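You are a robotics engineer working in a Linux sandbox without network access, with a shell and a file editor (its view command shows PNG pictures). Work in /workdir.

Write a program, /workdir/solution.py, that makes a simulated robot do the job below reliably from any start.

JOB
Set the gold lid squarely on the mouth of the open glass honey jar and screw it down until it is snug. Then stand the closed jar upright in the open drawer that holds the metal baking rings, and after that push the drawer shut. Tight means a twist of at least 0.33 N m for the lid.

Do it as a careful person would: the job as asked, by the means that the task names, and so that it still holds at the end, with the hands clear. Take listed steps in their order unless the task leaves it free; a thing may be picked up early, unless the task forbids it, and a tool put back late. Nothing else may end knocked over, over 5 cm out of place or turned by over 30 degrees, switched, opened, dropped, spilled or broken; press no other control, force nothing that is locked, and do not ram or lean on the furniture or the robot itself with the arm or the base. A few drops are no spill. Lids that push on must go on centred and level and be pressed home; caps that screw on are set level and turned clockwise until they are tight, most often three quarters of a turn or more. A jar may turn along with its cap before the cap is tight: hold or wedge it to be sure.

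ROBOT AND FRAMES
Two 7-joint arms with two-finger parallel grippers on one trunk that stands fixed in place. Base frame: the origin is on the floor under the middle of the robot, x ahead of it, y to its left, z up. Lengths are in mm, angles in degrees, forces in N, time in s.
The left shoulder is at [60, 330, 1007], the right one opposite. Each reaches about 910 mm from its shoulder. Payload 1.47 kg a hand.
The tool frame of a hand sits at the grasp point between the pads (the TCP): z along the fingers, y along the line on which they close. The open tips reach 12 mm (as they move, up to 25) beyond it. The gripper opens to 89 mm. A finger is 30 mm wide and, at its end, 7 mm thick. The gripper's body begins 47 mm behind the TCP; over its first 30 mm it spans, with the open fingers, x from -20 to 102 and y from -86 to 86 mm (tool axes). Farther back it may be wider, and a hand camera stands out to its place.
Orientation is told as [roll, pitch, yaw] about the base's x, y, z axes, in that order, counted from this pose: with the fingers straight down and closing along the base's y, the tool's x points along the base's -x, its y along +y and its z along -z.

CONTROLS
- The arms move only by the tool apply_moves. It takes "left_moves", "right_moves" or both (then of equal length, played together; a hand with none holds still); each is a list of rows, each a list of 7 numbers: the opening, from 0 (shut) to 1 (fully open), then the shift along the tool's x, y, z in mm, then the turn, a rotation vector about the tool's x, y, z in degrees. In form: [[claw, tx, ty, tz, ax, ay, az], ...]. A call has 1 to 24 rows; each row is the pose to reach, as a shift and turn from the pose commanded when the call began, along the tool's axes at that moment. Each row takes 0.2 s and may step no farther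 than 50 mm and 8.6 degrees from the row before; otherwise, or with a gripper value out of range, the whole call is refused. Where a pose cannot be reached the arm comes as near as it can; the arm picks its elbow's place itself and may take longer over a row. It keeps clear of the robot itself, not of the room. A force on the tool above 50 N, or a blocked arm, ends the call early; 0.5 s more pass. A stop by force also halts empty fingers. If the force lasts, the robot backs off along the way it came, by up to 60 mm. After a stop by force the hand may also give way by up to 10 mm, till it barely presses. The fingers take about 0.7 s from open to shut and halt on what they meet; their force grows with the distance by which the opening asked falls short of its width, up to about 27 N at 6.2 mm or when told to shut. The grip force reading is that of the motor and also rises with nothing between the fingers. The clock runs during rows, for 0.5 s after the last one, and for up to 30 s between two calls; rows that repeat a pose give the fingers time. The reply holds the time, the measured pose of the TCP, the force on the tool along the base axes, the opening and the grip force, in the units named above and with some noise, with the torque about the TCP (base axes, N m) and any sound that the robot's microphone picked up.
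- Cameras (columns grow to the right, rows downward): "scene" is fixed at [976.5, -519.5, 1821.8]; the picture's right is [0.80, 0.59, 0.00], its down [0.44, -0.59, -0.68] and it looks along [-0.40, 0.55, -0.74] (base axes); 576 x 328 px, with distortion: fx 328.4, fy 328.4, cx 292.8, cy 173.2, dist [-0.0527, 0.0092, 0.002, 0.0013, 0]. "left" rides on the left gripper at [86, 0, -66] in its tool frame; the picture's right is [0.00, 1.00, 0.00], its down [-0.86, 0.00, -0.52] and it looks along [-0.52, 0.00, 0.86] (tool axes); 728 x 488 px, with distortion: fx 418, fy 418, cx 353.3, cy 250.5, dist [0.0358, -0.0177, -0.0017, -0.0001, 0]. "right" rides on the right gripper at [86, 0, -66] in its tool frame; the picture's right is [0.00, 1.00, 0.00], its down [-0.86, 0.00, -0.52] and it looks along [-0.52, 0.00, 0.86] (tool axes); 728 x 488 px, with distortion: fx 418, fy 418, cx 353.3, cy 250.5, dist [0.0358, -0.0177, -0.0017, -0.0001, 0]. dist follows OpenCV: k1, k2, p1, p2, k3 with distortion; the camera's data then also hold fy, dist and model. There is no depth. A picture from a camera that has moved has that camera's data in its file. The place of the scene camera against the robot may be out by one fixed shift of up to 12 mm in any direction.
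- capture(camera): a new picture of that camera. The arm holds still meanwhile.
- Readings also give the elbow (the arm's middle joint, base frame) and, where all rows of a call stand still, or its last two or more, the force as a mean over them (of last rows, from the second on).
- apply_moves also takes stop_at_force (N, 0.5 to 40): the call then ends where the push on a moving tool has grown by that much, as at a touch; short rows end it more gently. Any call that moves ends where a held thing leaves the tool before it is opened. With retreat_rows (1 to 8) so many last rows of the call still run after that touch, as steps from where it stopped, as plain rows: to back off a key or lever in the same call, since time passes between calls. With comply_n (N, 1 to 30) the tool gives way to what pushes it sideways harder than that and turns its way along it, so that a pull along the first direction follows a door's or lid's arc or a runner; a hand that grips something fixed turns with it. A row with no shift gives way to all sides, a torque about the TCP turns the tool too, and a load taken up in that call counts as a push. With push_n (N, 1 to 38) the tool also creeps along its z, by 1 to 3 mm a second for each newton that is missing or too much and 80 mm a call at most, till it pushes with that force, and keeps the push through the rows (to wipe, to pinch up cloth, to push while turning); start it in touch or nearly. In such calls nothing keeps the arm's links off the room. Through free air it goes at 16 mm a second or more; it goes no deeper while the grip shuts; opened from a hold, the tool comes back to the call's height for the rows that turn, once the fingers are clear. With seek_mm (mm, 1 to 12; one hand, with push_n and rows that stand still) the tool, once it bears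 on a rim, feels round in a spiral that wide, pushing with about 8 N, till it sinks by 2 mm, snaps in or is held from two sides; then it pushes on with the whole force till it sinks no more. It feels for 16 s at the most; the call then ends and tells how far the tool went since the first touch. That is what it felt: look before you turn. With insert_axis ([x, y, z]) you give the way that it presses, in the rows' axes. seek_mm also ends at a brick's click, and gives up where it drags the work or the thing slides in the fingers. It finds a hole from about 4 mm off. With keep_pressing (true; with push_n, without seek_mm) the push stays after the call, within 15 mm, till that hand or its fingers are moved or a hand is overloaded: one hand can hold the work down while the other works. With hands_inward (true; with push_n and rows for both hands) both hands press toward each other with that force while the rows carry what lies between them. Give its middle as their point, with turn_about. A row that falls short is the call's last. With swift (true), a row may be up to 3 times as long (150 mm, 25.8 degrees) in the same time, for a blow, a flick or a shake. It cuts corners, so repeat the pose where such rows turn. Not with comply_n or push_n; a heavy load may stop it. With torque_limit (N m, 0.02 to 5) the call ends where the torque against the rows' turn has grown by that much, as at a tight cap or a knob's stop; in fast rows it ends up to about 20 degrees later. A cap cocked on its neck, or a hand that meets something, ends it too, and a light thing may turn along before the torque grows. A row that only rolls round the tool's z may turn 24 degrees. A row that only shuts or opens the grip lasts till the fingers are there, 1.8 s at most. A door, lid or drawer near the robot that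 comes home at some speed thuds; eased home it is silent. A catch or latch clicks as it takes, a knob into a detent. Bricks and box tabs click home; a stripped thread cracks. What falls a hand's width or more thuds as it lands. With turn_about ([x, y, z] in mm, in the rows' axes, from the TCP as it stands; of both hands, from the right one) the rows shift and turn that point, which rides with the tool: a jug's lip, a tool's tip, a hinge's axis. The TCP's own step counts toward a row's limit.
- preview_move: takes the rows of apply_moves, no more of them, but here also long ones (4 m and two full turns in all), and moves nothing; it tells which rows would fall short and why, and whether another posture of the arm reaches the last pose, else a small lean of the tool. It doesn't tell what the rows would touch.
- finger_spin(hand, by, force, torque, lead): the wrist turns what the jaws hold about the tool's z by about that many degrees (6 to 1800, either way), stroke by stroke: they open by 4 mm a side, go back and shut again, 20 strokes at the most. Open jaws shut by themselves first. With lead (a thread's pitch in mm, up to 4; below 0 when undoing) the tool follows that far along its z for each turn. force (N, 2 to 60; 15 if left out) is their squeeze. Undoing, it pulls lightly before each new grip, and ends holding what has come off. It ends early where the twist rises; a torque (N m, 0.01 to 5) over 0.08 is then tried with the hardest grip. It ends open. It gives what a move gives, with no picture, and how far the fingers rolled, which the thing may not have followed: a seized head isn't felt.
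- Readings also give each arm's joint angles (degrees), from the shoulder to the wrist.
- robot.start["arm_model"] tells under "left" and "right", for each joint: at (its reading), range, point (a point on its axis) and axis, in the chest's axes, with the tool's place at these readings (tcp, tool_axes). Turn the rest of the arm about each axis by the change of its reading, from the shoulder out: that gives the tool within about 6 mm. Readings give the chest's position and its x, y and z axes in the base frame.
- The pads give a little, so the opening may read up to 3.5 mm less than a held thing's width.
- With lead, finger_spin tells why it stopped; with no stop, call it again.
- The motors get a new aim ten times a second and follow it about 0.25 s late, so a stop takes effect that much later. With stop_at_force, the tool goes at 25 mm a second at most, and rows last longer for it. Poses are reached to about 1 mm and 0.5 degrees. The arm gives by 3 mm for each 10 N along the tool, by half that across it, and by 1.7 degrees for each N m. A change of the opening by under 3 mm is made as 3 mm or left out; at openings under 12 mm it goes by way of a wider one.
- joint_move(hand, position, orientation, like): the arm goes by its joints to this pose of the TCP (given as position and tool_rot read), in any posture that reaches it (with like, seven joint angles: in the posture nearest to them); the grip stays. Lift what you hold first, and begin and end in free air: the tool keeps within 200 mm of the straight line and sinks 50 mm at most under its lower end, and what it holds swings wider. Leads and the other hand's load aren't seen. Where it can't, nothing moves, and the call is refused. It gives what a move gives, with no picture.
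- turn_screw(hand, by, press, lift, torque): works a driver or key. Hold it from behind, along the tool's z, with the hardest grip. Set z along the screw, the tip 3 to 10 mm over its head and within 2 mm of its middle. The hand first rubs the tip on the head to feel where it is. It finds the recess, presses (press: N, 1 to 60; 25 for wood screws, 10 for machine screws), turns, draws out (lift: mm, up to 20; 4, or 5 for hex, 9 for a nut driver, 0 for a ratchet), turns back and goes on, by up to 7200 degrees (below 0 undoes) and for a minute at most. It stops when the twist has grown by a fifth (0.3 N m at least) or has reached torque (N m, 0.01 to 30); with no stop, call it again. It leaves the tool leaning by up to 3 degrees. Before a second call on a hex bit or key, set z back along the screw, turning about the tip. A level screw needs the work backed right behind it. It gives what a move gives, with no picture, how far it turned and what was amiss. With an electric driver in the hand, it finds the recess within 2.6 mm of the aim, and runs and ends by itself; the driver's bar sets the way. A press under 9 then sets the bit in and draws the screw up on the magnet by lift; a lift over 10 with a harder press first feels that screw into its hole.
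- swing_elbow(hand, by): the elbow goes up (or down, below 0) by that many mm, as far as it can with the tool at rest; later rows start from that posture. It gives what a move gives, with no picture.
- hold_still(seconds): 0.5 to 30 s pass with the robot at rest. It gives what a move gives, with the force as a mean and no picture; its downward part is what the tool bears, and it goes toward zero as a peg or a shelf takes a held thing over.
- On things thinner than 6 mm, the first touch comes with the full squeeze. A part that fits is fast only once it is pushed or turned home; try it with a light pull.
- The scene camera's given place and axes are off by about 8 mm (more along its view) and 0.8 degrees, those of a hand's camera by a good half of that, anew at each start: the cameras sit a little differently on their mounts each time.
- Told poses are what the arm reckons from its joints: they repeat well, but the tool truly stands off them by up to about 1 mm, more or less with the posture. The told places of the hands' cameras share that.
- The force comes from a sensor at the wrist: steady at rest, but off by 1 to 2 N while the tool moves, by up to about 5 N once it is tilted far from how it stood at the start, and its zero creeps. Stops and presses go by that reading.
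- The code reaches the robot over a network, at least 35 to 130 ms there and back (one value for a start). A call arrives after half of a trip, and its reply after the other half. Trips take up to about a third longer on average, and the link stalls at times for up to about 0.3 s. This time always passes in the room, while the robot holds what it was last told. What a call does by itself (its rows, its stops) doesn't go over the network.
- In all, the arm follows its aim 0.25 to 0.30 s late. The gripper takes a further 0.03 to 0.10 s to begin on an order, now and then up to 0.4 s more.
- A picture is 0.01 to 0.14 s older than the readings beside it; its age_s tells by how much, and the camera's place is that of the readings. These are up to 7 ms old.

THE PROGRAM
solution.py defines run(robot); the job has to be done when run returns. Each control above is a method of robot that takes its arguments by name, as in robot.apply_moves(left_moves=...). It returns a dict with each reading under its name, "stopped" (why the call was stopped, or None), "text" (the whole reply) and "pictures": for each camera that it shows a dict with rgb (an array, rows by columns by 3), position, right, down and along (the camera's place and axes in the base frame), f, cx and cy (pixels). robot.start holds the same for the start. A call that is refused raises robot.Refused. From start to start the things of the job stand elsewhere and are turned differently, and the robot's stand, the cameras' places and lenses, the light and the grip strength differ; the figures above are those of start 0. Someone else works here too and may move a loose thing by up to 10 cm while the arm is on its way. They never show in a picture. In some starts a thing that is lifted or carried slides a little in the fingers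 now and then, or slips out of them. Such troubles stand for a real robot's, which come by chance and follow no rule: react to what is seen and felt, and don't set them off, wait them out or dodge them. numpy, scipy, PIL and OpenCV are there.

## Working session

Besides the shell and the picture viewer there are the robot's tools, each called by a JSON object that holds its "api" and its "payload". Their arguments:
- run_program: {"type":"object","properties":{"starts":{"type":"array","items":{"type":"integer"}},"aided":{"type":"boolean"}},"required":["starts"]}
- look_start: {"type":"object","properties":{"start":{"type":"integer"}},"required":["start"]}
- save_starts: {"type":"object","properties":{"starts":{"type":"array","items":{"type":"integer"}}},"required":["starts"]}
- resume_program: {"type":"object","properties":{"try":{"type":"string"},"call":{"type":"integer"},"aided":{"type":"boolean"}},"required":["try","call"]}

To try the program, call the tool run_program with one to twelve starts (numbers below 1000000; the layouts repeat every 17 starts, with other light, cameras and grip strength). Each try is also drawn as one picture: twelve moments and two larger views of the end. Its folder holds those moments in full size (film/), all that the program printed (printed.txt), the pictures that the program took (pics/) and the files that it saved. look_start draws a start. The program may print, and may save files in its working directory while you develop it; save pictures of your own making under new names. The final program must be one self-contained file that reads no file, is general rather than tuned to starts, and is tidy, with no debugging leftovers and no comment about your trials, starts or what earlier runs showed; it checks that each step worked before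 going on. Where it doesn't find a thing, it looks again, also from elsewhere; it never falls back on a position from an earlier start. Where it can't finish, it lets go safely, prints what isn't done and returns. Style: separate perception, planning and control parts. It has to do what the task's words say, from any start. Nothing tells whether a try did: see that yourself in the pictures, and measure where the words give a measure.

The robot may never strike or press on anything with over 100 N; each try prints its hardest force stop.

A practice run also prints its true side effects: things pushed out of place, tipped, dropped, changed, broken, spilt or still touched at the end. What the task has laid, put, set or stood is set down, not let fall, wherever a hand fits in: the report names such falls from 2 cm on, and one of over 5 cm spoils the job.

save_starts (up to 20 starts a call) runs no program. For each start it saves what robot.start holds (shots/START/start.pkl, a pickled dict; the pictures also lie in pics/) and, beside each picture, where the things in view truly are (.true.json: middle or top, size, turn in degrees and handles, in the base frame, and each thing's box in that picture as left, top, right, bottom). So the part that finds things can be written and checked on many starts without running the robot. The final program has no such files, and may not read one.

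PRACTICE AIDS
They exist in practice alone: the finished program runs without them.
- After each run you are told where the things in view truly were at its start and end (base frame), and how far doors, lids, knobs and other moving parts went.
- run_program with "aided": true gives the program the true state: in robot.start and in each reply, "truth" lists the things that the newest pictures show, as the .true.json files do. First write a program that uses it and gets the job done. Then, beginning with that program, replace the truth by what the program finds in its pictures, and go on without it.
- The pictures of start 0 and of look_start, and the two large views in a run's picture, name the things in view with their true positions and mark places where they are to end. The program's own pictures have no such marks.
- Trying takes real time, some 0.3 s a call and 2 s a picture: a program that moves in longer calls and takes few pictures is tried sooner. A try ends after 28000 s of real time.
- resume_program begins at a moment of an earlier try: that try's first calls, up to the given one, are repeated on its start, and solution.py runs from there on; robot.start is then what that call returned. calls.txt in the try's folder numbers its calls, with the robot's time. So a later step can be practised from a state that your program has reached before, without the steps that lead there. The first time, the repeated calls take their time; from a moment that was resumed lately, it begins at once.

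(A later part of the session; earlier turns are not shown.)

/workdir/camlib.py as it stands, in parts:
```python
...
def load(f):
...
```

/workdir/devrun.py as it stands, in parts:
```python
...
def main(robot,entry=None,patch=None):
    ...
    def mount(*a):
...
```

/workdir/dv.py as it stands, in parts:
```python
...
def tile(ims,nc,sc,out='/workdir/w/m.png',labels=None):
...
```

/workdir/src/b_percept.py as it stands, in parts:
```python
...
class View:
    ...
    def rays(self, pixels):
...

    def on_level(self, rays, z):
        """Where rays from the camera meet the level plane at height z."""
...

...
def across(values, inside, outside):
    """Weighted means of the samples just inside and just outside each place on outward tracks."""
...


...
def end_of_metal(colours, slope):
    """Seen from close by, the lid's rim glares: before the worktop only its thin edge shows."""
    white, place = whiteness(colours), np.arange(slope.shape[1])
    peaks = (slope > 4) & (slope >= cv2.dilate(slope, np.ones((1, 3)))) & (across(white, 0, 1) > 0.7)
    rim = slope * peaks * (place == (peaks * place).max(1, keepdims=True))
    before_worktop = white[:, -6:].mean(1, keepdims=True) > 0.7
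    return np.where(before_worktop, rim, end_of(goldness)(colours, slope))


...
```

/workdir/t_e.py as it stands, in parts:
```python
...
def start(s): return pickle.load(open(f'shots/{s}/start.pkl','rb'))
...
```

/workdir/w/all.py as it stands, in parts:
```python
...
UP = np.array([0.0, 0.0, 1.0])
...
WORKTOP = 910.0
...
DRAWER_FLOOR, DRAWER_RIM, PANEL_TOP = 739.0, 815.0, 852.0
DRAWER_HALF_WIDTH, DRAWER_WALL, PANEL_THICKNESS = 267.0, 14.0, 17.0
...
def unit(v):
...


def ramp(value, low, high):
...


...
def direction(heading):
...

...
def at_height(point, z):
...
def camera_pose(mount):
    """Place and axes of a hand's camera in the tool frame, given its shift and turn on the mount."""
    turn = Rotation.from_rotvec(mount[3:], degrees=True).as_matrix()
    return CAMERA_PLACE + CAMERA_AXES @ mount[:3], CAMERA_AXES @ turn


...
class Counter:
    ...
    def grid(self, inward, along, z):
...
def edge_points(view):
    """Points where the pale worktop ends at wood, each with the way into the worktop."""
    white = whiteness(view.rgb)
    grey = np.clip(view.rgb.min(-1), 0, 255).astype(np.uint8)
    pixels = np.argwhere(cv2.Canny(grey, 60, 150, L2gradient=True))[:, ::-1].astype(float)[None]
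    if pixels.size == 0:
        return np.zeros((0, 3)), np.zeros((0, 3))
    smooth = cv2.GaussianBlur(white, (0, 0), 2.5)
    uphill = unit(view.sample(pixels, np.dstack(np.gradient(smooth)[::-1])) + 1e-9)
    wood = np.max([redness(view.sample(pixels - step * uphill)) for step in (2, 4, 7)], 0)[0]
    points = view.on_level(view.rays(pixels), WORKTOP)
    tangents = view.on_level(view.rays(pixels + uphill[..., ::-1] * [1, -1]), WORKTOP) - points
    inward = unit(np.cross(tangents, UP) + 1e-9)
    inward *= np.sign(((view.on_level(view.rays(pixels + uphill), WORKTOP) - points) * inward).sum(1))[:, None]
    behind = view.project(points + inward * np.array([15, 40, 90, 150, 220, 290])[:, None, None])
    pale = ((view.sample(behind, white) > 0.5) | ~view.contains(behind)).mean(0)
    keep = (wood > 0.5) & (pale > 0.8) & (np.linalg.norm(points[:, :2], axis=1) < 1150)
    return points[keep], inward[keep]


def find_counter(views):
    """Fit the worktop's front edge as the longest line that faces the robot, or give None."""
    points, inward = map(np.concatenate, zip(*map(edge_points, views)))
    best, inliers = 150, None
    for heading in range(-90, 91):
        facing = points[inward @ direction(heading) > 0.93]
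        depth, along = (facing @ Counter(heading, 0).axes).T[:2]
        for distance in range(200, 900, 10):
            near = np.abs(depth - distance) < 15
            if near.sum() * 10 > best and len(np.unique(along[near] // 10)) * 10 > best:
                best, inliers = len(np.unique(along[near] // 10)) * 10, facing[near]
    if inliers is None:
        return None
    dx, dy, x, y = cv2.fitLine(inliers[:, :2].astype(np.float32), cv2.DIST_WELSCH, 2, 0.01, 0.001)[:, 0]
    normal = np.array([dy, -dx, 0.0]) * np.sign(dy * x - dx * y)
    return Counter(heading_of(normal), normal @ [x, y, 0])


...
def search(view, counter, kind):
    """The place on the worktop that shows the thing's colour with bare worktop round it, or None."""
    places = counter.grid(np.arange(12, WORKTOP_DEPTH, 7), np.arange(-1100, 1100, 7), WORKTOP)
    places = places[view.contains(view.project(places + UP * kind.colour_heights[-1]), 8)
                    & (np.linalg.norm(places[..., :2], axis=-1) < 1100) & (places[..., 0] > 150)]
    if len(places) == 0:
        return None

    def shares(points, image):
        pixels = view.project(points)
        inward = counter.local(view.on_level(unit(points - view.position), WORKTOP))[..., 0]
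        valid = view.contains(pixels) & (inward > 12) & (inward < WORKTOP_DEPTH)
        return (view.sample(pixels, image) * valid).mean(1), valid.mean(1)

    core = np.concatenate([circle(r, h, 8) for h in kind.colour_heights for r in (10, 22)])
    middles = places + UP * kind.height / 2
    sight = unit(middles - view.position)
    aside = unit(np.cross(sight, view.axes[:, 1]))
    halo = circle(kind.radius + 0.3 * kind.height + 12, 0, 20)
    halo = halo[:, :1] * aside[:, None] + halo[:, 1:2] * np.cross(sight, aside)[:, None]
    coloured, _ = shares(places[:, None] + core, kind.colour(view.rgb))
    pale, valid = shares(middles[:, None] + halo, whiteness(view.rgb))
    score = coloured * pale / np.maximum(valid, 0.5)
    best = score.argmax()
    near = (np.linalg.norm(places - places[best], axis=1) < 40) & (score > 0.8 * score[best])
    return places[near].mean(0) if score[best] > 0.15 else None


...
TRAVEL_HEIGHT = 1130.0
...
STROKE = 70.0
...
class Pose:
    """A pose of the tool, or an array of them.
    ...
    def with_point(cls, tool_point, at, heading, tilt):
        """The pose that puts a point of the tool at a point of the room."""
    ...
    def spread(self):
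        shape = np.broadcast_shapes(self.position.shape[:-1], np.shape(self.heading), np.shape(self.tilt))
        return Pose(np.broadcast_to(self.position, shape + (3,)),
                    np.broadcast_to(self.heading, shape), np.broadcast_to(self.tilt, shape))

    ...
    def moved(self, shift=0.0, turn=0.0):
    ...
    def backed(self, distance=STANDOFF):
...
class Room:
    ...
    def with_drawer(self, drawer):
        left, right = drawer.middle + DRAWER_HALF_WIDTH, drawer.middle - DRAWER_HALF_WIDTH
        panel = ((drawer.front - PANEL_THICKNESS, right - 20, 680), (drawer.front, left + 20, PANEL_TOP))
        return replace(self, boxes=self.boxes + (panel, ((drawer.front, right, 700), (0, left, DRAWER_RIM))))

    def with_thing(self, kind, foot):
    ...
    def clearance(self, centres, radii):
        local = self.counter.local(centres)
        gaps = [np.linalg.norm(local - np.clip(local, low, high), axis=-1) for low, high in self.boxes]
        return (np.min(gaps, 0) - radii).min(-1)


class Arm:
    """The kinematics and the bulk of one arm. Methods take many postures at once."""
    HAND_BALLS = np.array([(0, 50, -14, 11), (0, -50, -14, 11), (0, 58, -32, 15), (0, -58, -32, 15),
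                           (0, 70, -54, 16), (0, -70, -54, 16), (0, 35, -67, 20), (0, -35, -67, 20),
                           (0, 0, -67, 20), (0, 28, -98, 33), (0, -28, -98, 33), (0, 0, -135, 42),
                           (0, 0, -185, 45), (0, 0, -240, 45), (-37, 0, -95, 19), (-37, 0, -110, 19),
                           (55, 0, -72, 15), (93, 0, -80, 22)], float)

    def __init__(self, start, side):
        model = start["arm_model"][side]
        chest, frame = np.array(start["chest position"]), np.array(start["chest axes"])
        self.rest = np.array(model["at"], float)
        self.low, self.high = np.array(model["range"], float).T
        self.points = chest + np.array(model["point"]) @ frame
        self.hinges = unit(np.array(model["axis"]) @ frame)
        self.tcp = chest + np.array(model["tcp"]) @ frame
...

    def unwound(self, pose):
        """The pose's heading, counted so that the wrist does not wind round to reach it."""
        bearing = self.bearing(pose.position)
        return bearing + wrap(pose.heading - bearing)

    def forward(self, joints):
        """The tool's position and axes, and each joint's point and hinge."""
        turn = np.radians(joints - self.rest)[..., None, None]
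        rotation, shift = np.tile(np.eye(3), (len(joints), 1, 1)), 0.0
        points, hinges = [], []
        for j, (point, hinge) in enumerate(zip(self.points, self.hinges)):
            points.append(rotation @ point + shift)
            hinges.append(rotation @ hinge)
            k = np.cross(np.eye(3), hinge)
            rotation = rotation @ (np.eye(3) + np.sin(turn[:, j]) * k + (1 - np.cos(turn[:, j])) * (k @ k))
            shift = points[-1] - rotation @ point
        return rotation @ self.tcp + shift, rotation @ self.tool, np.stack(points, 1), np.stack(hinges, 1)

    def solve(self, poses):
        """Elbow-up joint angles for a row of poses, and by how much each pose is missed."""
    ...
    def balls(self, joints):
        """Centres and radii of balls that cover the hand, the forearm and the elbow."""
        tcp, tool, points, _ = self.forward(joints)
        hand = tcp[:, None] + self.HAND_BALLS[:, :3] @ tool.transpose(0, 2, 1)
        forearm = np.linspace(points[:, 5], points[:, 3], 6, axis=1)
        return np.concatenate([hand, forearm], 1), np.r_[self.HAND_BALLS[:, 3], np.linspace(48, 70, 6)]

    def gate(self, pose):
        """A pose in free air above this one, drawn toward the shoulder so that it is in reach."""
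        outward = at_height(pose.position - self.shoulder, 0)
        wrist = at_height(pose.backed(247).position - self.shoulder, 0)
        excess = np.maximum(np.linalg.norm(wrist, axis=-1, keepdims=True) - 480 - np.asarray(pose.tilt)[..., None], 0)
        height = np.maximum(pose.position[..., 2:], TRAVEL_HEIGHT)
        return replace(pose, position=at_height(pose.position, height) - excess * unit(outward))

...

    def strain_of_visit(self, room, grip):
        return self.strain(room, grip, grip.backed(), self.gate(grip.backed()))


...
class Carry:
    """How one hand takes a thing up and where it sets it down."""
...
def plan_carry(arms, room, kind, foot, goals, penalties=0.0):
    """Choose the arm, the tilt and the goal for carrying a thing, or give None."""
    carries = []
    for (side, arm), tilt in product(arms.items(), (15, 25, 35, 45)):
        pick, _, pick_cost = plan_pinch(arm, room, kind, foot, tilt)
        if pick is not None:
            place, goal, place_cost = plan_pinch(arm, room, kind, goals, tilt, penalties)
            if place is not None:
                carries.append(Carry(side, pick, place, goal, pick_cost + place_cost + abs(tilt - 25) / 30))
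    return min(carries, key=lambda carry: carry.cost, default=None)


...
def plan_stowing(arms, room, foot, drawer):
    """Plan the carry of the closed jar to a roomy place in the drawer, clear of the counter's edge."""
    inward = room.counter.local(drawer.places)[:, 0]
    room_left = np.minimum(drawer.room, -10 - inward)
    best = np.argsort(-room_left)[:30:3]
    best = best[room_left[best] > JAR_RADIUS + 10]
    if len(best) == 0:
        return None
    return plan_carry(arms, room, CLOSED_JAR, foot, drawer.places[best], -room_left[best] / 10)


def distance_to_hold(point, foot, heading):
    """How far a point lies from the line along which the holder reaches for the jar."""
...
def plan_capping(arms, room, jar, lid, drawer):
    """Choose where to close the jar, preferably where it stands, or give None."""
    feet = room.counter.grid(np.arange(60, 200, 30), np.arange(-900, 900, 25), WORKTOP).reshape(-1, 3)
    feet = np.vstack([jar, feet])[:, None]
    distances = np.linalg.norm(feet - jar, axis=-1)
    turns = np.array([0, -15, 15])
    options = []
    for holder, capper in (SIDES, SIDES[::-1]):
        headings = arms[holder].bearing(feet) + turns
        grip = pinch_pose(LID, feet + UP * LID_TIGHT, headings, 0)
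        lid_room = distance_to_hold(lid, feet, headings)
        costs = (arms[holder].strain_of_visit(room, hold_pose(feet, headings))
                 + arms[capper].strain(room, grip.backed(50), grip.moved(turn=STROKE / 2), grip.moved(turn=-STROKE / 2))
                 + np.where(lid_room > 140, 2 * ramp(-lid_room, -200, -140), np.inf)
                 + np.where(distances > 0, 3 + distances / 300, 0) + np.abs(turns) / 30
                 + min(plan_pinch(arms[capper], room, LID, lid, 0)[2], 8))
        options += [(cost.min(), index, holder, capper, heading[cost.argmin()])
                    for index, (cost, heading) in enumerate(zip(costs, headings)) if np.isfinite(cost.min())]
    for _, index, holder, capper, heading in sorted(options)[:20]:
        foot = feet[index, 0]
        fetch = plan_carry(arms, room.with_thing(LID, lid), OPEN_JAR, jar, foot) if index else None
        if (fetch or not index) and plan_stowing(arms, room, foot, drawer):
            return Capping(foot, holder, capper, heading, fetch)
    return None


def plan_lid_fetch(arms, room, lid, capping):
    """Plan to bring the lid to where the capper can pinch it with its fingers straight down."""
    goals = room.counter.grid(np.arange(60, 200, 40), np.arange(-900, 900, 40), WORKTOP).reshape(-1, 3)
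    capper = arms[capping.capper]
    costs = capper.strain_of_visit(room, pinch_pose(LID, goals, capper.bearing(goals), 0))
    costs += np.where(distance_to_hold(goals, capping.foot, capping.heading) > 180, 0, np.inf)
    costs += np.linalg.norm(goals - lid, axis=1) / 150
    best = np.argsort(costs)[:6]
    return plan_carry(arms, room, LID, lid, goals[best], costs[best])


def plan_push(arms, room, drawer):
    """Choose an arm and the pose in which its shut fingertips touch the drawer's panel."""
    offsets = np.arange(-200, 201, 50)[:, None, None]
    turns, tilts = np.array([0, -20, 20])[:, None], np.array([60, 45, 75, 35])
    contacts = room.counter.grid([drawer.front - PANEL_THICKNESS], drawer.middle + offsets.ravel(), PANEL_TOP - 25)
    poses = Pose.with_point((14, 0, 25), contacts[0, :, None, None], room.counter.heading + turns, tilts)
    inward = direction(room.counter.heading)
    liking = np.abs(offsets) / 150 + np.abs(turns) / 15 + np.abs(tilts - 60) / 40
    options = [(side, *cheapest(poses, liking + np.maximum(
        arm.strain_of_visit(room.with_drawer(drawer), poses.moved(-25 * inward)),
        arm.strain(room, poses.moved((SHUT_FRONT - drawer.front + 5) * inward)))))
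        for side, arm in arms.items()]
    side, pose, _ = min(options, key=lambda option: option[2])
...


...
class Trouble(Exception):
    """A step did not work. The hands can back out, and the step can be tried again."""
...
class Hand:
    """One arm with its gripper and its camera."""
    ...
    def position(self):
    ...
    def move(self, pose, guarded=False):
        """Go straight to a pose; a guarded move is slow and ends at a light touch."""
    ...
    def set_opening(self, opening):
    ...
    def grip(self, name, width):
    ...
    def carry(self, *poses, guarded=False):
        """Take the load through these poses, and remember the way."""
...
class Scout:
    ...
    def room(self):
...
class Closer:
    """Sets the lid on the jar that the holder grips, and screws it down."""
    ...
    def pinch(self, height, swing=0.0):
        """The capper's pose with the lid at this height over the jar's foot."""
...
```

```bash
cd /workdir; python3 t_p.py > w/p_before.txt 2>&1; python3 - <<'E'
def sub(f,a,b):
    f='src/'+f; s=open(f).read(); assert s.count(a)==1,(f,a,s.count(a)); open(f,'w').write(s.replace(a,b))
sub('b_percept.py','''    peaks = (slope > 4) & (slope >= cv2.dilate(slope, np.ones((1, 3)))) & (across(white, 0, 1) > 0.7)
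''','''    peaks = (slope > 4) & (slope >= cv2.dilate(slope, np.ones((1, 3))))
    peaks &= across(white, 0, 1) > 0.7
''')
sub('c_calib.py','Place and axes of a hand\'s camera in the tool frame, given its shift and turn on the mount.','Place and axes of a hand\'s camera in the tool frame, from its shift and turn (mount).')
sub('d_find.py','''    points = view.on_level(view.rays(pixels), WORKTOP)
    tangents = view.on_level(view.rays(pixels + uphill[..., ::-1] * [1, -1]), WORKTOP) - points
    inward = unit(np.cross(tangents, UP) + 1e-9)
    inward *= np.sign(((view.on_level(view.rays(pixels + uphill), WORKTOP) - points) * inward).sum(1))[:, None]
''','''    points, beside, within = (view.on_level(view.rays(pixels + step), WORKTOP)
                              for step in (0, uphill[..., ::-1] * [1, -1], uphill))
    inward = unit(np.cross(beside - points, UP) + 1e-9)
    inward *= np.sign(((within - points) * inward).sum(1, keepdims=True))
''')
sub('d_find.py','''    dx, dy, x, y = cv2.fitLine(inliers[:, :2].astype(np.float32), cv2.DIST_WELSCH, 2, 0.01, 0.001)[:, 0]
''','''    line = cv2.fitLine(inliers[:, :2].astype(np.float32), cv2.DIST_WELSCH, 2, 0.01, 0.001)
    dx, dy, x, y = line[:, 0]
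''')
sub('e_things.py',"The place on the worktop that shows the thing's colour with bare worktop round it, or None.","The place that shows the thing's colour with bare worktop round it, or None.")
F='f_plan.py'
sub(F,'''        shape = np.broadcast_shapes(self.position.shape[:-1], np.shape(self.heading), np.shape(self.tilt))
''','''        """The same poses, with position, heading and tilt given for each of them."""
        shape = np.broadcast(self.position[..., 0], self.heading, self.tilt).shape
''')
sub(F,'''        panel = ((drawer.front - PANEL_THICKNESS, right - 20, 680), (drawer.front, left + 20, PANEL_TOP))
        return replace(self, boxes=self.boxes + (panel, ((drawer.front, right, 700), (0, left, DRAWER_RIM))))
''','''        body = ((drawer.front, right, 700), (0, left, DRAWER_RIM))
        panel = ((drawer.front - PANEL_THICKNESS, right - 20, 680),
                 (drawer.front, left + 20, PANEL_TOP))
        return replace(self, boxes=self.boxes + (body, panel))
''')
sub(F,'''        gaps = [np.linalg.norm(local - np.clip(local, low, high), axis=-1) for low, high in self.boxes]
''','''        gaps = [np.linalg.norm(local - np.clip(local, *box), axis=-1) for box in self.boxes]
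''')
sub(F,'''    HAND_BALLS = np.array([(0, 50, -14, 11), (0, -50, -14, 11), (0, 58, -32, 15), (0, -58, -32, 15),
                           (0, 70, -54, 16), (0, -70, -54, 16), (0, 35, -67, 20), (0, -35, -67, 20),
                           (0, 0, -67, 20), (0, 28, -98, 33), (0, -28, -98, 33), (0, 0, -135, 42),
                           (0, 0, -185, 45), (0, 0, -240, 45), (-37, 0, -95, 19), (-37, 0, -110, 19),
                           (55, 0, -72, 15), (93, 0, -80, 22)], float)
''','''    WRIST_BACK = 247.0
    HAND_BALLS = np.array([
        (0, 50, -14, 11), (0, -50, -14, 11), (0, 58, -32, 15), (0, -58, -32, 15), (0, 70, -54, 16),
        (0, -70, -54, 16), (0, 35, -67, 20), (0, -35, -67, 20), (0, 0, -67, 20), (0, 28, -98, 33),
        (0, -28, -98, 33), (0, 0, -135, 42), (0, 0, -185, 45), (0, 0, -240, 45), (-37, 0, -95, 19),
        (-37, 0, -110, 19), (55, 0, -72, 15), (93, 0, -80, 22)], float)
''')
sub(F,'''    def unwound(self, pose):''','''    def to_wrist(self, pose):
        return pose.backed(self.WRIST_BACK).position - self.shoulder

    def unwound(self, pose):''')
sub(F,'''        turn = np.radians(joints - self.rest)[..., None, None]
        rotation, shift = np.tile(np.eye(3), (len(joints), 1, 1)), 0.0
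        points, hinges = [], []
        for j, (point, hinge) in enumerate(zip(self.points, self.hinges)):
            points.append(rotation @ point + shift)
            hinges.append(rotation @ hinge)
            k = np.cross(np.eye(3), hinge)
            rotation = rotation @ (np.eye(3) + np.sin(turn[:, j]) * k + (1 - np.cos(turn[:, j])) * (k @ k))
            shift = points[-1] - rotation @ point
        return rotation @ self.tcp + shift, rotation @ self.tool, np.stack(points, 1), np.stack(hinges, 1)
''','''        turns = np.radians(joints - self.rest).T[..., None, None]
        rotation, shift = np.tile(np.eye(3), (len(joints), 1, 1)), 0.0
        points, hinges = [], []
        for point, hinge, turn in zip(self.points, self.hinges, turns):
            points.append(rotation @ point + shift)
            hinges.append(rotation @ hinge)
            k = np.cross(np.eye(3), hinge)
            rotation = rotation @ (np.eye(3) + np.sin(turn) * k + (1 - np.cos(turn)) * (k @ k))
            shift = points[-1] - rotation @ point
        tcp, tool = rotation @ self.tcp + shift, rotation @ self.tool
        return tcp, tool, np.stack(points, 1), np.stack(hinges, 1)
''')
sub(F,'''        return np.concatenate([hand, forearm], 1), np.r_[self.HAND_BALLS[:, 3], np.linspace(48, 70, 6)]
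''','''        radii = np.r_[self.HAND_BALLS[:, 3], np.linspace(48, 70, 6)]
        return np.concatenate([hand, forearm], 1), radii
''')
s=open('src/'+F).read()
a=s.index("        wrist = at_height(pose.backed(247)"); b=s.index("    def strain_of_visit")
s=s[:a]+'''        reach = np.linalg.norm(self.to_wrist(pose)[..., :2], axis=-1)
        excess = np.maximum(reach - 480 - pose.tilt, 0)[..., None]
        height = np.maximum(pose.position[..., 2:], TRAVEL_HEIGHT)
        return replace(pose, position=at_height(pose.position, height) - excess * unit(outward))

    def strain_in_row(self, room, poses):
        """How near each pose of a row comes to a limit or an obstacle; infinite beyond."""
        joints, miss = self.solve(poses)
        centres, radii = self.balls(joints)
        wrists = centres[:, len(self.HAND_BALLS)]
        stretch = np.linalg.norm(wrists - self.shoulder, axis=1) / self.length
        play = np.minimum(joints - self.low, self.high - joints).min(1)
        clearance = room.clearance(centres, radii)
        cost = (2 * ramp(stretch, 0.88, 0.985) + 2 * ramp(-clearance, -35, -4)
                + ramp(-play, -35, -6) + np.abs(joints[:, [4, 6]]).sum(1) / 200)
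        return np.where((miss < 2) & (stretch < 0.985) & (play > 6) & (clearance > 4), cost, np.inf)

    def strain(self, room, *poses):
        """The worst strain over several arrays of poses, entry by entry."""
        worst = 0.0
        for pose in map(Pose.spread, poses):
            tried = np.linalg.norm(self.to_wrist(pose), axis=-1) < self.length + 80
            tried &= np.isfinite(worst)
            strain = np.full(tried.shape, np.inf)
            if tried.any():
                strain[tried] = self.strain_in_row(room, pose[tried])
            worst = np.maximum(worst, strain)
        return worst

'''+s[b:]
open('src/'+F,'w').write(s)
sub(F,'''                carries.append(Carry(side, pick, place, goal, pick_cost + place_cost + abs(tilt - 25) / 30))
''','''                cost = pick_cost + place_cost + abs(tilt - 25) / 30
                carries.append(Carry(side, pick, place, goal, cost))
''')
sub(F,"Plan the carry of the closed jar to a roomy place in the drawer, clear of the counter's edge.","Plan the closed jar's carry to a roomy place in the drawer, clear of the counter's edge.")
sub(F,'''    feet = room.counter.grid(np.arange(60, 200, 30), np.arange(-900, 900, 25), WORKTOP).reshape(-1, 3)
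    feet = np.vstack([jar, feet])[:, None]
''','''    places = room.counter.grid(np.arange(60, 200, 30), np.arange(-900, 900, 25), WORKTOP)
    feet = np.vstack([jar, places.reshape(-1, 3)])[:, None]
''')
sub(F,'''        lid_room = distance_to_hold(lid, feet, headings)
''','''        strokes = grip.backed(50), grip.moved(turn=STROKE / 2), grip.moved(turn=-STROKE / 2)
        lid_room = distance_to_hold(lid, feet, headings)
''')
sub(F,"arms[capper].strain(room, grip.backed(50), grip.moved(turn=STROKE / 2), grip.moved(turn=-STROKE / 2))","arms[capper].strain(room, *strokes)")
sub(F,'''        options += [(cost.min(), index, holder, capper, heading[cost.argmin()])
                    for index, (cost, heading) in enumerate(zip(costs, headings)) if np.isfinite(cost.min())]
''','''        for index in np.flatnonzero(np.isfinite(costs.min(1))):
            best = index, costs[index].argmin()
            options.append((costs[best], index, holder, capper, headings[best]))
''')
sub(F,'''    goals = room.counter.grid(np.arange(60, 200, 40), np.arange(-900, 900, 40), WORKTOP).reshape(-1, 3)
    capper = arms[capping.capper]
''','''    places = room.counter.grid(np.arange(60, 200, 40), np.arange(-900, 900, 40), WORKTOP)
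    goals, capper = places.reshape(-1, 3), arms[capping.capper]
''')
sub(F,'''    contacts = room.counter.grid([drawer.front - PANEL_THICKNESS], drawer.middle + offsets.ravel(), PANEL_TOP - 25)
    poses = Pose.with_point((14, 0, 25), contacts[0, :, None, None], room.counter.heading + turns, tilts)
''','''    face, along = drawer.front - PANEL_THICKNESS, drawer.middle + offsets.ravel()
    contacts = room.counter.grid([face], along, PANEL_TOP - 25)[0, :, None, None]
    poses = Pose.with_point((14, 0, 25), contacts, room.counter.heading + turns, tilts)
''')
E
python3 t_p.py > w/p_after.txt 2>&1; diff w/p_before.txt w/p_after.txt | cut -c1-200 | head -20; tail -3 w/p_after.txt | cut -c1-250; awk 'length>100{print FILENAME":"FNR": "$0}' src/*.py; python3 -m pyflakes w/all.py 2>&1 | head
```

```text
1c1
< == 0 jar [646. 410. 910.] lid [608. 283. 910.] 1.6
---
> == 0 jar [646. 410. 910.] lid [608. 283. 910.] 1.5
6c6
< == 1 jar [ 560. -130.  910.] lid [679. -80. 910.] 1.8
---
> == 1 jar [ 560. -130.  910.] lid [679. -80. 910.] 1.6
11c11
< == 2 jar [509. 298. 910.] lid [537. 424. 910.] 1.8
---
> == 2 jar [509. 298. 910.] lid [537. 424. 910.] 1.5
16c16
< == 3 jar [587. 241. 910.] lid [608. 353. 910.] 1.6
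---
> == 3 jar [587. 241. 910.] lid [608. 353. 910.] 1.5
21c21
< == 4 jar [737. 238. 910.] lid [608. 283. 910.] 1.7
---
> == 4 jar [737. 238. 910.] lid [608. 283. 910.] 1.5
  stow left [ 420.  351. 1011.] h3 t15 -> [607. -63. 840.] h-6 t15 c-5.7
  lid [608. 283. 933.] h-5 t0 0.6 push right [ 641. -285.  827.] h45 t60
  route ['[ 420.  351. 1033.] h3 t15', '[ 668.   83. 1033.] h-4 t15', '[ 607.  -63. 1033.] h-6 t15']
python3.13: No module named pyflakes
```

```bash
cd /workdir; cat > faults.py <<'E'
import os,re,numpy as np
def patch(dev):
    s=int(re.search(r'start(\d+)',os.getcwd())[1]); import json
    faults=json.load(open('/workdir/faults.json')).get(str(s),[])
    if not hasattr(dev,'_f'): dev._f={(c,n):getattr(c,n) for c,n in ((dev.Closer,'check_lid'),(dev.Closer,'centre'),(dev.Closer,'bring'),(dev.Job,'pick_lid'),(dev.Job,'hold_jar'),(dev,'stands_at'),(dev.Hand,'set_down'),(dev.Job,'stow_jar'),(dev.Job,'arrange'))}
    for (c,n),f in dev._f.items(): setattr(c,n,f)
    O={n:f for (c,n),f in dev._f.items()}; todo=set(faults)
    def once(k):
        if k in todo: todo.discard(k); dev.print('Inject '+k); return True
    def check(self,h):
        O['check_lid'](self,h)
        if h==dev.LID_SEATED and once('seatcheck') or h==dev.LID_TIGHT and once('tightcheck'): raise dev.Trouble('injected')
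    dev.Closer.check_lid=check
    def centre(self,nudge):
        hover=O['centre'](self,nudge)
        if once('askew'):
            self.capper.move(hover.moved(4*dev.direction(self.heading)-3*dev.UP)); self.capper.set_opening(0.8)
            self.capper.load=None; raise dev.Trouble('injected')
        if once('offcentre'): hover=hover.moved(2.5*dev.direction(self.heading)); self.capper.move(hover)
        return hover
    dev.Closer.centre=centre
    def bring(self):
        if once('droplid'):
            aside, above = dev.direction(self.heading + 90), self.pinch(dev.LID_ARRIVING)
            aside *= np.sign((self.capper.position - self.foot) @ aside)
            self.capper.carry(self.capper.pose.backed(), above.moved(110 * aside))
            self.capper.set_opening(0.8); self.capper.load=None; raise dev.Trouble('injected')
        O['bring'](self)
    dev.Closer.bring=bring
    def pick_lid(self,closer):
        if once('lidmoved'): self.scout.feet[dev.LID]=self.scout.feet[dev.LID]+90*dev.direction(self.scout.counter.heading+20)
        O['pick_lid'](self,closer)
    dev.Job.pick_lid=pick_lid
    def hold(self,capping):
        if once('jarmoved'):
            capping=dev.replace(capping,foot=capping.foot+90*dev.direction(capping.heading)); self.scout.feet[dev.OPEN_JAR]=capping.foot
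        return O['hold_jar'](self,capping)
    dev.Job.hold_jar=hold
    def stow(self):
        if once('closedmoved'): self.scout.feet[dev.CLOSED_JAR]=self.scout.feet[dev.CLOSED_JAR]+90*dev.direction(self.scout.counter.heading-90)
        O['stow_jar'](self)
    dev.Job.stow_jar=stow
    dev.stands_at=lambda v,f: False if once('unseen') else O['stands_at'](v,f)
    def sd(self,pose):
        if self.load is dev.CLOSED_JAR and once('putback'): raise dev.Trouble('injected')
        O['set_down'](self,pose)
    dev.Hand.set_down=sd
E
cat > solution.py <<'E'
import sys
sys.path.insert(0,'/workdir')
def run(robot):
    import devrun, faults
    devrun.main(robot,patch=faults.patch)
E
echo '{"34":["seatcheck","unseen"],"36":["tightcheck","putback"],"37":["askew","closedmoved"],"39":["jarmoved","lidmoved","offcentre"],"41":["droplid"]}' > faults.json; python3 -c "import dev"
```

```text
(no output)
```

{"api": "run_program", "payload": {"starts": [32,34,36,37,39,41], "aided": true}}

```text
start 32: the program ran to its end; ended at 573 s after 344 calls; force stops 0; side effects: table honey tipped; picture: runs/011_start32/film.png
truly, at the start (base frame, mm): honey jar middle [718.0, 100.0, 958.0], turned -155.0 degrees; u tin drawer top [842.0, -84.0, 739.0], turned -45.0 degrees; mould drawer middle [795.0, -131.0, 766.0], slid to 200.0 (shut 0.0, open 380.0)
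truly, at the end (base frame, mm): honey jar middle [590.0, 226.0, 945.0], turned -52.0 degrees; mould drawer middle [795.0, -131.0, 766.0], slid to 200.0 (shut 0.0, open 380.0); lid middle [555.0, 199.0, 945.0], turned 128.0 degrees
truly, parts that move: mould drawer slides from 0 (shut) to 380 (open) mm: 200 at the start, 200 to 200 on the way, 200 at the end; spoon drawer slides from 0 (shut) to 380 (open) mm: 0 at the start, 0 to 0 on the way, 0 at the end
The lid is on, with a twist of 0.47 N m.
Trouble: the closed jar slipped out of the left hand.
Trouble: the closed jar is not to be seen on the worktop.
Trouble: the closed jar is not to be seen on the worktop.
Trouble: the closed jar is not to be seen on the worktop.
Trouble: the closed jar is not to be seen on the worktop.
Trouble: the closed jar is not to be seen on the worktop.
Not done: stand the jar in the drawer; push the drawer shut. [344 calls, 2070 s]

start 34: the program ran to its end; ended at 558 s after 330 calls; force stops 0; side effects: none; picture: runs/011_start34/film.png
truly, at the start (base frame, mm): honey jar middle [646.0, 409.0, 958.0], turned 127.0 degrees; u tin drawer top [842.0, -84.0, 739.0], turned -45.0 degrees; mould drawer middle [795.0, -131.0, 766.0], slid to 200.0 (shut 0.0, open 380.0)
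truly, at the end (base frame, mm): honey jar middle [418.0, 346.0, 958.0], turned 137.0 degrees; u tin drawer top [842.0, -84.0, 739.0], turned -45.0 degrees; mould drawer middle [795.0, -131.0, 766.0], slid to 200.0 (shut 0.0, open 380.0); lid middle [418.0, 346.0, 1006.0], turned -47.0 degrees; night light middle [635.0, 770.0, 980.0], turned -45.0 degrees; plug-in charger middle [726.0, 711.0, 980.0], turned -45.0 degrees; potted lemon tree middle [682.0, 851.0, 1281.0], turned -135.0 degrees
truly, parts that move: mould drawer slides from 0 (shut) to 380 (open) mm: 200 at the start, 200 to 200 on the way, 200 at the end; spoon drawer slides from 0 (shut) to 380 (open) mm: 0 at the start, 0 to 0 on the way, 0 at the end
Inject seatcheck
Trouble with the lid: injected.
Trouble with the lid: the left hand met something on its way.
Trouble with the lid: the left hand met something on its way.
Trouble with the lid: the left hand met something on its way.
Trouble: the jar is not closed yet.
Trouble: the lid is not to be seen on the worktop.
Trouble: the lid is not to be seen on the worktop.
Trouble: the lid is not to be seen on the worktop.
Trouble: the lid is not to be seen on the worktop.
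Trouble: the lid is not to be seen on the worktop.
Trouble: the lid is not to be seen on the worktop.
Not done: screw the lid onto the jar; stand the jar in the drawer; push the drawer shut. [330 calls, 1978 s]

start 36: the program ran to its end; ended at 442 s after 247 calls; force stops 0; side effects: none; picture: runs/011_start36/film.png
truly, at the start (base frame, mm): honey jar middle [509.0, 298.0, 958.0], turned 57.0 degrees; u tin drawer top [771.0, 57.0, 739.0], turned -45.0 degrees; mould drawer middle [725.0, 10.0, 766.0], slid to 200.0 (shut 0.0, open 380.0); lid middle [537.0, 424.0, 917.0], turned -135.0 degrees
truly, at the end (base frame, mm): honey jar middle [690.0, 228.0, 787.0], turned 48.0 degrees; mould drawer middle [866.0, 152.0, 766.0], slid to -0.0 (shut 0.0, open 380.0); spoon drawer middle [431.0, 587.0, 766.0], slid to 0.0 (shut 0.0, open 380.0)
truly, parts that move: mould drawer slides from 0 (shut) to 380 (open) mm: 200 at the start, -0 to 200 on the way, -0 at the end; spoon drawer slides from 0 (shut) to 380 (open) mm: 0 at the start, 0 to 0 on the way, 0 at the end; baking cupboard door turns from 0 (shut) to 100 (open) degrees: 0 at the start, 0 to 0 on the way, 0 at the end
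Trouble with the lid: the lid slipped out of the left hand.
Trouble: the jar is not closed yet.
Inject tightcheck
Trouble with the lid: injected.
The lid is on, with a twist of 0.44 N m.
Inject putback
Trouble: injected.
Trouble: the closed jar slipped out of the left hand.
The jar stands in the drawer.
The drawer is shut. [247 calls, 1629 s]

start 37: the program ran to its end; ended at 469 s after 250 calls; force stops 0; side effects: none; picture: runs/011_start37/film.png
truly, at the start (base frame, mm): honey jar middle [587.0, 241.0, 958.0], turned -162.0 degrees; u tin drawer top [842.0, -14.0, 739.0], turned -45.0 degrees; mould drawer middle [795.0, -60.0, 766.0], slid to 200.0 (shut 0.0, open 380.0); lid middle [608.0, 354.0, 917.0], turned -135.0 degrees
truly, at the end (base frame, mm): honey jar middle [764.0, 149.0, 787.0], turned -152.0 degrees; mould drawer middle [937.0, 81.0, 766.0], slid to -0.0 (shut 0.0, open 380.0); spoon drawer middle [502.0, 516.0, 766.0], slid to 0.0 (shut 0.0, open 380.0)
truly, parts that move: mould drawer slides from 0 (shut) to 380 (open) mm: 200 at the start, -0 to 200 on the way, -0 at the end; spoon drawer slides from 0 (shut) to 380 (open) mm: 0 at the start, 0 to 0 on the way, 0 at the end; baking cupboard door turns from 0 (shut) to 100 (open) degrees: 0 at the start, 0 to 0 on the way, 0 at the end
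Inject askew
Trouble with the lid: injected.
Trouble with the lid: the lid has shifted in the fingers.
Trouble: the jar is not closed yet.
Trouble with the lid: the lid is not to be seen over the jar.
Trouble: the jar is not closed yet.
Trouble with the lid: the lid is not to be seen over the jar.
Trouble: the jar is not closed yet.
The lid is on, with a twist of 0.47 N m.
Inject closedmoved
Trouble: the closed jar has been moved.
The jar stands in the drawer.
The drawer is shut. [250 calls, 1650 s]

start 39: the program ran to its end; ended at 305 s after 166 calls; force stops 0; side effects: none; picture: runs/011_start39/film.png
truly, at the start (base frame, mm): honey jar middle [735.0, 380.0, 958.0], turned -116.0 degrees; u tin drawer top [913.0, -84.0, 739.0], turned -45.0 degrees; mould drawer middle [866.0, -131.0, 766.0], slid to 200.0 (shut 0.0, open 380.0)
truly, at the end (base frame, mm): honey jar middle [834.0, 78.0, 787.0], turned -124.0 degrees; mould drawer middle [1007.0, 10.0, 766.0], slid to -0.0 (shut 0.0, open 380.0)
truly, parts that move: mould drawer slides from 0 (shut) to 380 (open) mm: 200 at the start, -0 to 200 on the way, -0 at the end; spoon drawer slides from 0 (shut) to 380 (open) mm: 0 at the start, 0 to 0 on the way, 0 at the end; baking cupboard door turns from 0 (shut) to 100 (open) degrees: 0 at the start, 0 to 0 on the way, 0 at the end
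Inject jarmoved
Trouble: the jar has been moved.
Inject lidmoved
Trouble: the lid cannot be taken up beside the jar.
Inject offcentre
The lid is on, with a twist of 0.46 N m.
The jar stands in the drawer.
The drawer is shut. [166 calls, 1076 s]

start 41: the program ran to its end; ended at 320 s after 173 calls; force stops 0; side effects: none; picture: runs/011_start41/film.png
truly, at the start (base frame, mm): honey jar middle [712.0, 210.0, 958.0], turned 24.0 degrees; u tin drawer top [771.0, -14.0, 739.0], turned -45.0 degrees; mould drawer middle [725.0, -60.0, 766.0], slid to 200.0 (shut 0.0, open 380.0); lid middle [537.0, 354.0, 917.0], turned -135.0 degrees
truly, at the end (base frame, mm): honey jar middle [693.0, 149.0, 787.0], turned 29.0 degrees; mould drawer middle [866.0, 81.0, 766.0], slid to -0.0 (shut 0.0, open 380.0); night light middle [565.0, 841.0, 980.0], turned -45.0 degrees; plug-in charger middle [655.0, 782.0, 980.0], turned -45.0 degrees; spoon drawer middle [431.0, 516.0, 766.0], slid to 0.0 (shut 0.0, open 380.0)
truly, parts that move: mould drawer slides from 0 (shut) to 380 (open) mm: 200 at the start, -0 to 200 on the way, -0 at the end; spoon drawer slides from 0 (shut) to 380 (open) mm: 0 at the start, 0 to 0 on the way, 0 at the end
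Inject droplid
Trouble with the lid: injected.
Trouble: the jar is not closed yet.
The lid is on, with a twist of 0.50 N m.
The jar stands in the drawer.
The drawer is shut. [173 calls, 1120 s]
```

```bash
cd /workdir; cat > lg.py <<'E'
import sys,re
def short(l):
    l=re.sub(r' q\[.*?\]','',l); l=l.replace("'stop_at_force'",'saf').replace('honey ','').replace('.0,',',').replace('.0]',']')
    l=re.sub(r'\(left hand\)|\(right hand\)','',l); return l[:175]
L=open(f'runs/{sys.argv[1]}/log.txt').read().split('\n')
idx=[i for i,l in enumerate(L) if re.search(sys.argv[2],l)]
k=int(sys.argv[5]) if len(sys.argv)>5 else 0
i=idx[k]
for l in L[max(i-int(sys.argv[3]),0):i+int(sys.argv[4])]:
    if not l.startswith('## fit'): print(short(l))
E
python3 lg.py 011_start32 "closed jar slipped" 8 8; echo; python3 lg.py 011_start34 "Inject" 4 32
```

```text
110 t177.1 apply l p[423.5, 348.3, 1011.6] r[-0.2, 15.2, -177.6] F[0.1, -0.3, -0.2] T0.01 g88.5 {saf: 7.0} 
111 capture left [('jar', [423, 347, 958], 0, -134.0), ('lid', [423, 347, 1003], 0, 34.0)]
112 t178.2 apply l p[422.8, 347.8, 1010.9] r[0.2, 14.8, -177] F[-0.1, -0.2, -0.5] T0.01 g88.5  
113 t180.0 apply l p[422.4, 347.5, 1011] r[0.1, 14.9, -177] F[0, -0.5, -0.6] T0.01 g58.8  
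114 t181.2 apply l p[421.6, 348.2, 1033.3] r[-0.2, 15.2, -177.6] F[0.1, -0.4, -5.4] T0.01 g58.8  
115 t183.2 apply l p[487.3, 278.6, 1039.7] r[0.5, 15.5, -175.7] F[0.5, 0.1, -1.3] T0.0 g0.0  ['stopped in row 7 : the held thing left the tool; the commanded pose is now the m
## Trouble: the closed jar slipped out of the left hand.
116 t184.6 apply l p[487.3, 278.8, 1040] r[0.5, 15.7, -175.7] F[0.4, -0.5, -0.6] T0.02 g88.8  
117 t186.2 apply l p[460.2, 276.6, 1136.5] r[-0.2, 15.9, -175.8] F[0.3, -0.1, -0.7] T0.0 g88.8  
118 t188.5 joint l p[389.7, 519.8, 1199.5] r[-0.2, 0.1, -150.1] F[0, -0.4, -0.3] T0.0 g88.8  
119 t190.4 joint r p[583.3, -88.4, 1139.5] r[-0.1, 30, -135.2] F[0.8, 0.7, 0.8] T0.02 g88.8  
120 capture right [('jar', [590, 226, 945], 90, -52.0), ('lid', [555, 199, 945], 90, 128.0)]

## see 102.0 [0.3 0.5 0.2] lean 0.4 0.67
53 t87.1 apply l p[422.2, 354.4, 1022.4] r[-0.2, -0.1, -117.9] F[0.1, -0.7, -0.2] T0.0 g58.9 {saf: 3.0} ["stopped in row 12 : the force on the tool changed by as much as was a
54 capture right [('jar', [422, 353, 958], 0, 122.0), ('lid', [422, 353, 1006], 0, -68.0)]
## see 88.8 [-0.5 -0.3  0.2] lean 0.2 0.73
## Inject seatcheck
## Trouble with the lid: injected.
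55 capture right [('jar', [422, 353, 958], 0, 122.0), ('lid', [422, 353, 1006], 0, -68.0)]
56 t88.4 apply l p[422.2, 354.4, 1022.4] r[-0.2, -0.1, -117.9] F[0, -0.1, -0.2] T0.0 g88.8  
57 t89.6 apply l p[422, 354.1, 1067.6] r[-0.1, -0.1, -117.8] F[0.2, -0.3, -0.5] T0.0 g88.8  
58 t90.6 apply l p[422.2, 355.1, 1067.2] r[0.3, 0, -117.8] F[0.1, -0.1, -0.4] T0.01 g88.8  
59 capture right [('jar', [422, 353, 958], 0, 122.0), ('lid', [422, 353, 1006], 0, -68.0)]
## see 88.8 [-0.5 -0.3  0.3] lean 0.1 0.76
60 t91.9 apply l p[422.2, 355.1, 1067.1] r[0.3, 0, -117.8] F[0.1, -0.1, -0.2] T0.01 g70.7  
61 t93.9 apply l p[422.6, 354.6, 1021.9] r[-0.2, -0.4, -153.2] F[0, -0.3, -0.2] T0.01 g70.7  
62 t95.4 apply l p[422.5, 354.1, 1022.5] r[0, 0.2, -153.2] F[-0.8, -0.3, 2.5] T0.05 g59.1  
63 t98.8 apply l p[421, 354.4, 1021.9] r[-0.4, 0.3, -84.5] F[-4.8, 0.4, 2.4] T-0.76 g59.7  
## turn -69 -0.76
64 t100.0 apply l p[422.7, 354.4, 1028.3] r[0.2, 0.1, -83.6] F[-0.5, -1.5, 8.1] T-0.01 g59.7 {saf: 7.0} ["stopped in row 2 : the force on the tool changed by as much as was as
## Trouble with the lid: the left hand met something on its way.
65 capture right [('jar', [418, 350, 958], 0, 142.0), ('lid', [424, 348, 1013], 1, -44.0)]
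66 t101.3 apply l p[422.5, 354.5, 1023.5] r[0.2, 0, -83.4] F[0.2, -0.3, -0.3] T0.01 g88.3  
67 t102.5 apply l p[422, 354.4, 1068.3] r[0.2, 0.1, -83.4] F[0.1, 0, -0.4] T0.01 g88.3  
68 t104.5 apply l p[422.1, 354.3, 1067.1] r[-0.2, 0.1, -117.7] F[0.2, 0.2, -0.1] T0.0 g88.3  
69 capture right [('jar', [421, 349, 959], 0, 142.0), ('lid', [421, 349, 1006], 0, -43.0)]
## see 88.8 [-1.3 -4.9  1.1] lean 0.2 0.76
70 t105.8 apply l p[422.1, 354.3, 1067.1] r[-0.2, 0.1, -117.7] F[-0.2, 0.1, -0.1] T0.0 g71.6  
71 t107.8 apply l p[422.7, 353.7, 1022.1] r[0.1, 0, -153] F[0, -0.1, -0.2] T0.01 g71.6  
72 t109.3 apply l p[422.9, 352.5, 1023.2] r[0.6, 0, -153.3] F[1.2, -3, 0.2] T0.03 g59.1  
73 t112.7 apply l p[421.6, 353.8, 1022.6] r[-0.3, -0.2, -84.3] F[-3.2, 0.3, 1.4] T-0.77 g59.1  
## turn -138 -0.77
74 t114.2 apply l p[422.2, 354.5, 1032.3] r[-0.1, -0.2, -84] F[0.2, -0.3, 4.2] T0.01 g59.1 {saf: 7.0} ["stopped in row 3 : the force on the tool changed by as much as was aske
## Trouble with the lid: the left hand met something on its way.
75 capture right [('jar', [422, 349, 962], 1, 143.0), ('lid', [423, 348, 1016], 1, -41.0)]
76 t115.5 apply l p[421.1, 354, 1029.7] r[-0.2, 0.1, -84.4] F[0.2, -0.2, -0.1] T0.01 g88.8  
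77 t116.7 apply l p[421.5, 354.2, 1075] r[-0.1, 0.1, -84.4] F[0.2, -0.4, -0.4] T0.01 g88.8  
78 t118.7 apply l p[421.9, 354.7, 1067.1] r[0, -0.1, -117.7] F[0.1, -0.4, -0.3] T0.01 g88.8  
```

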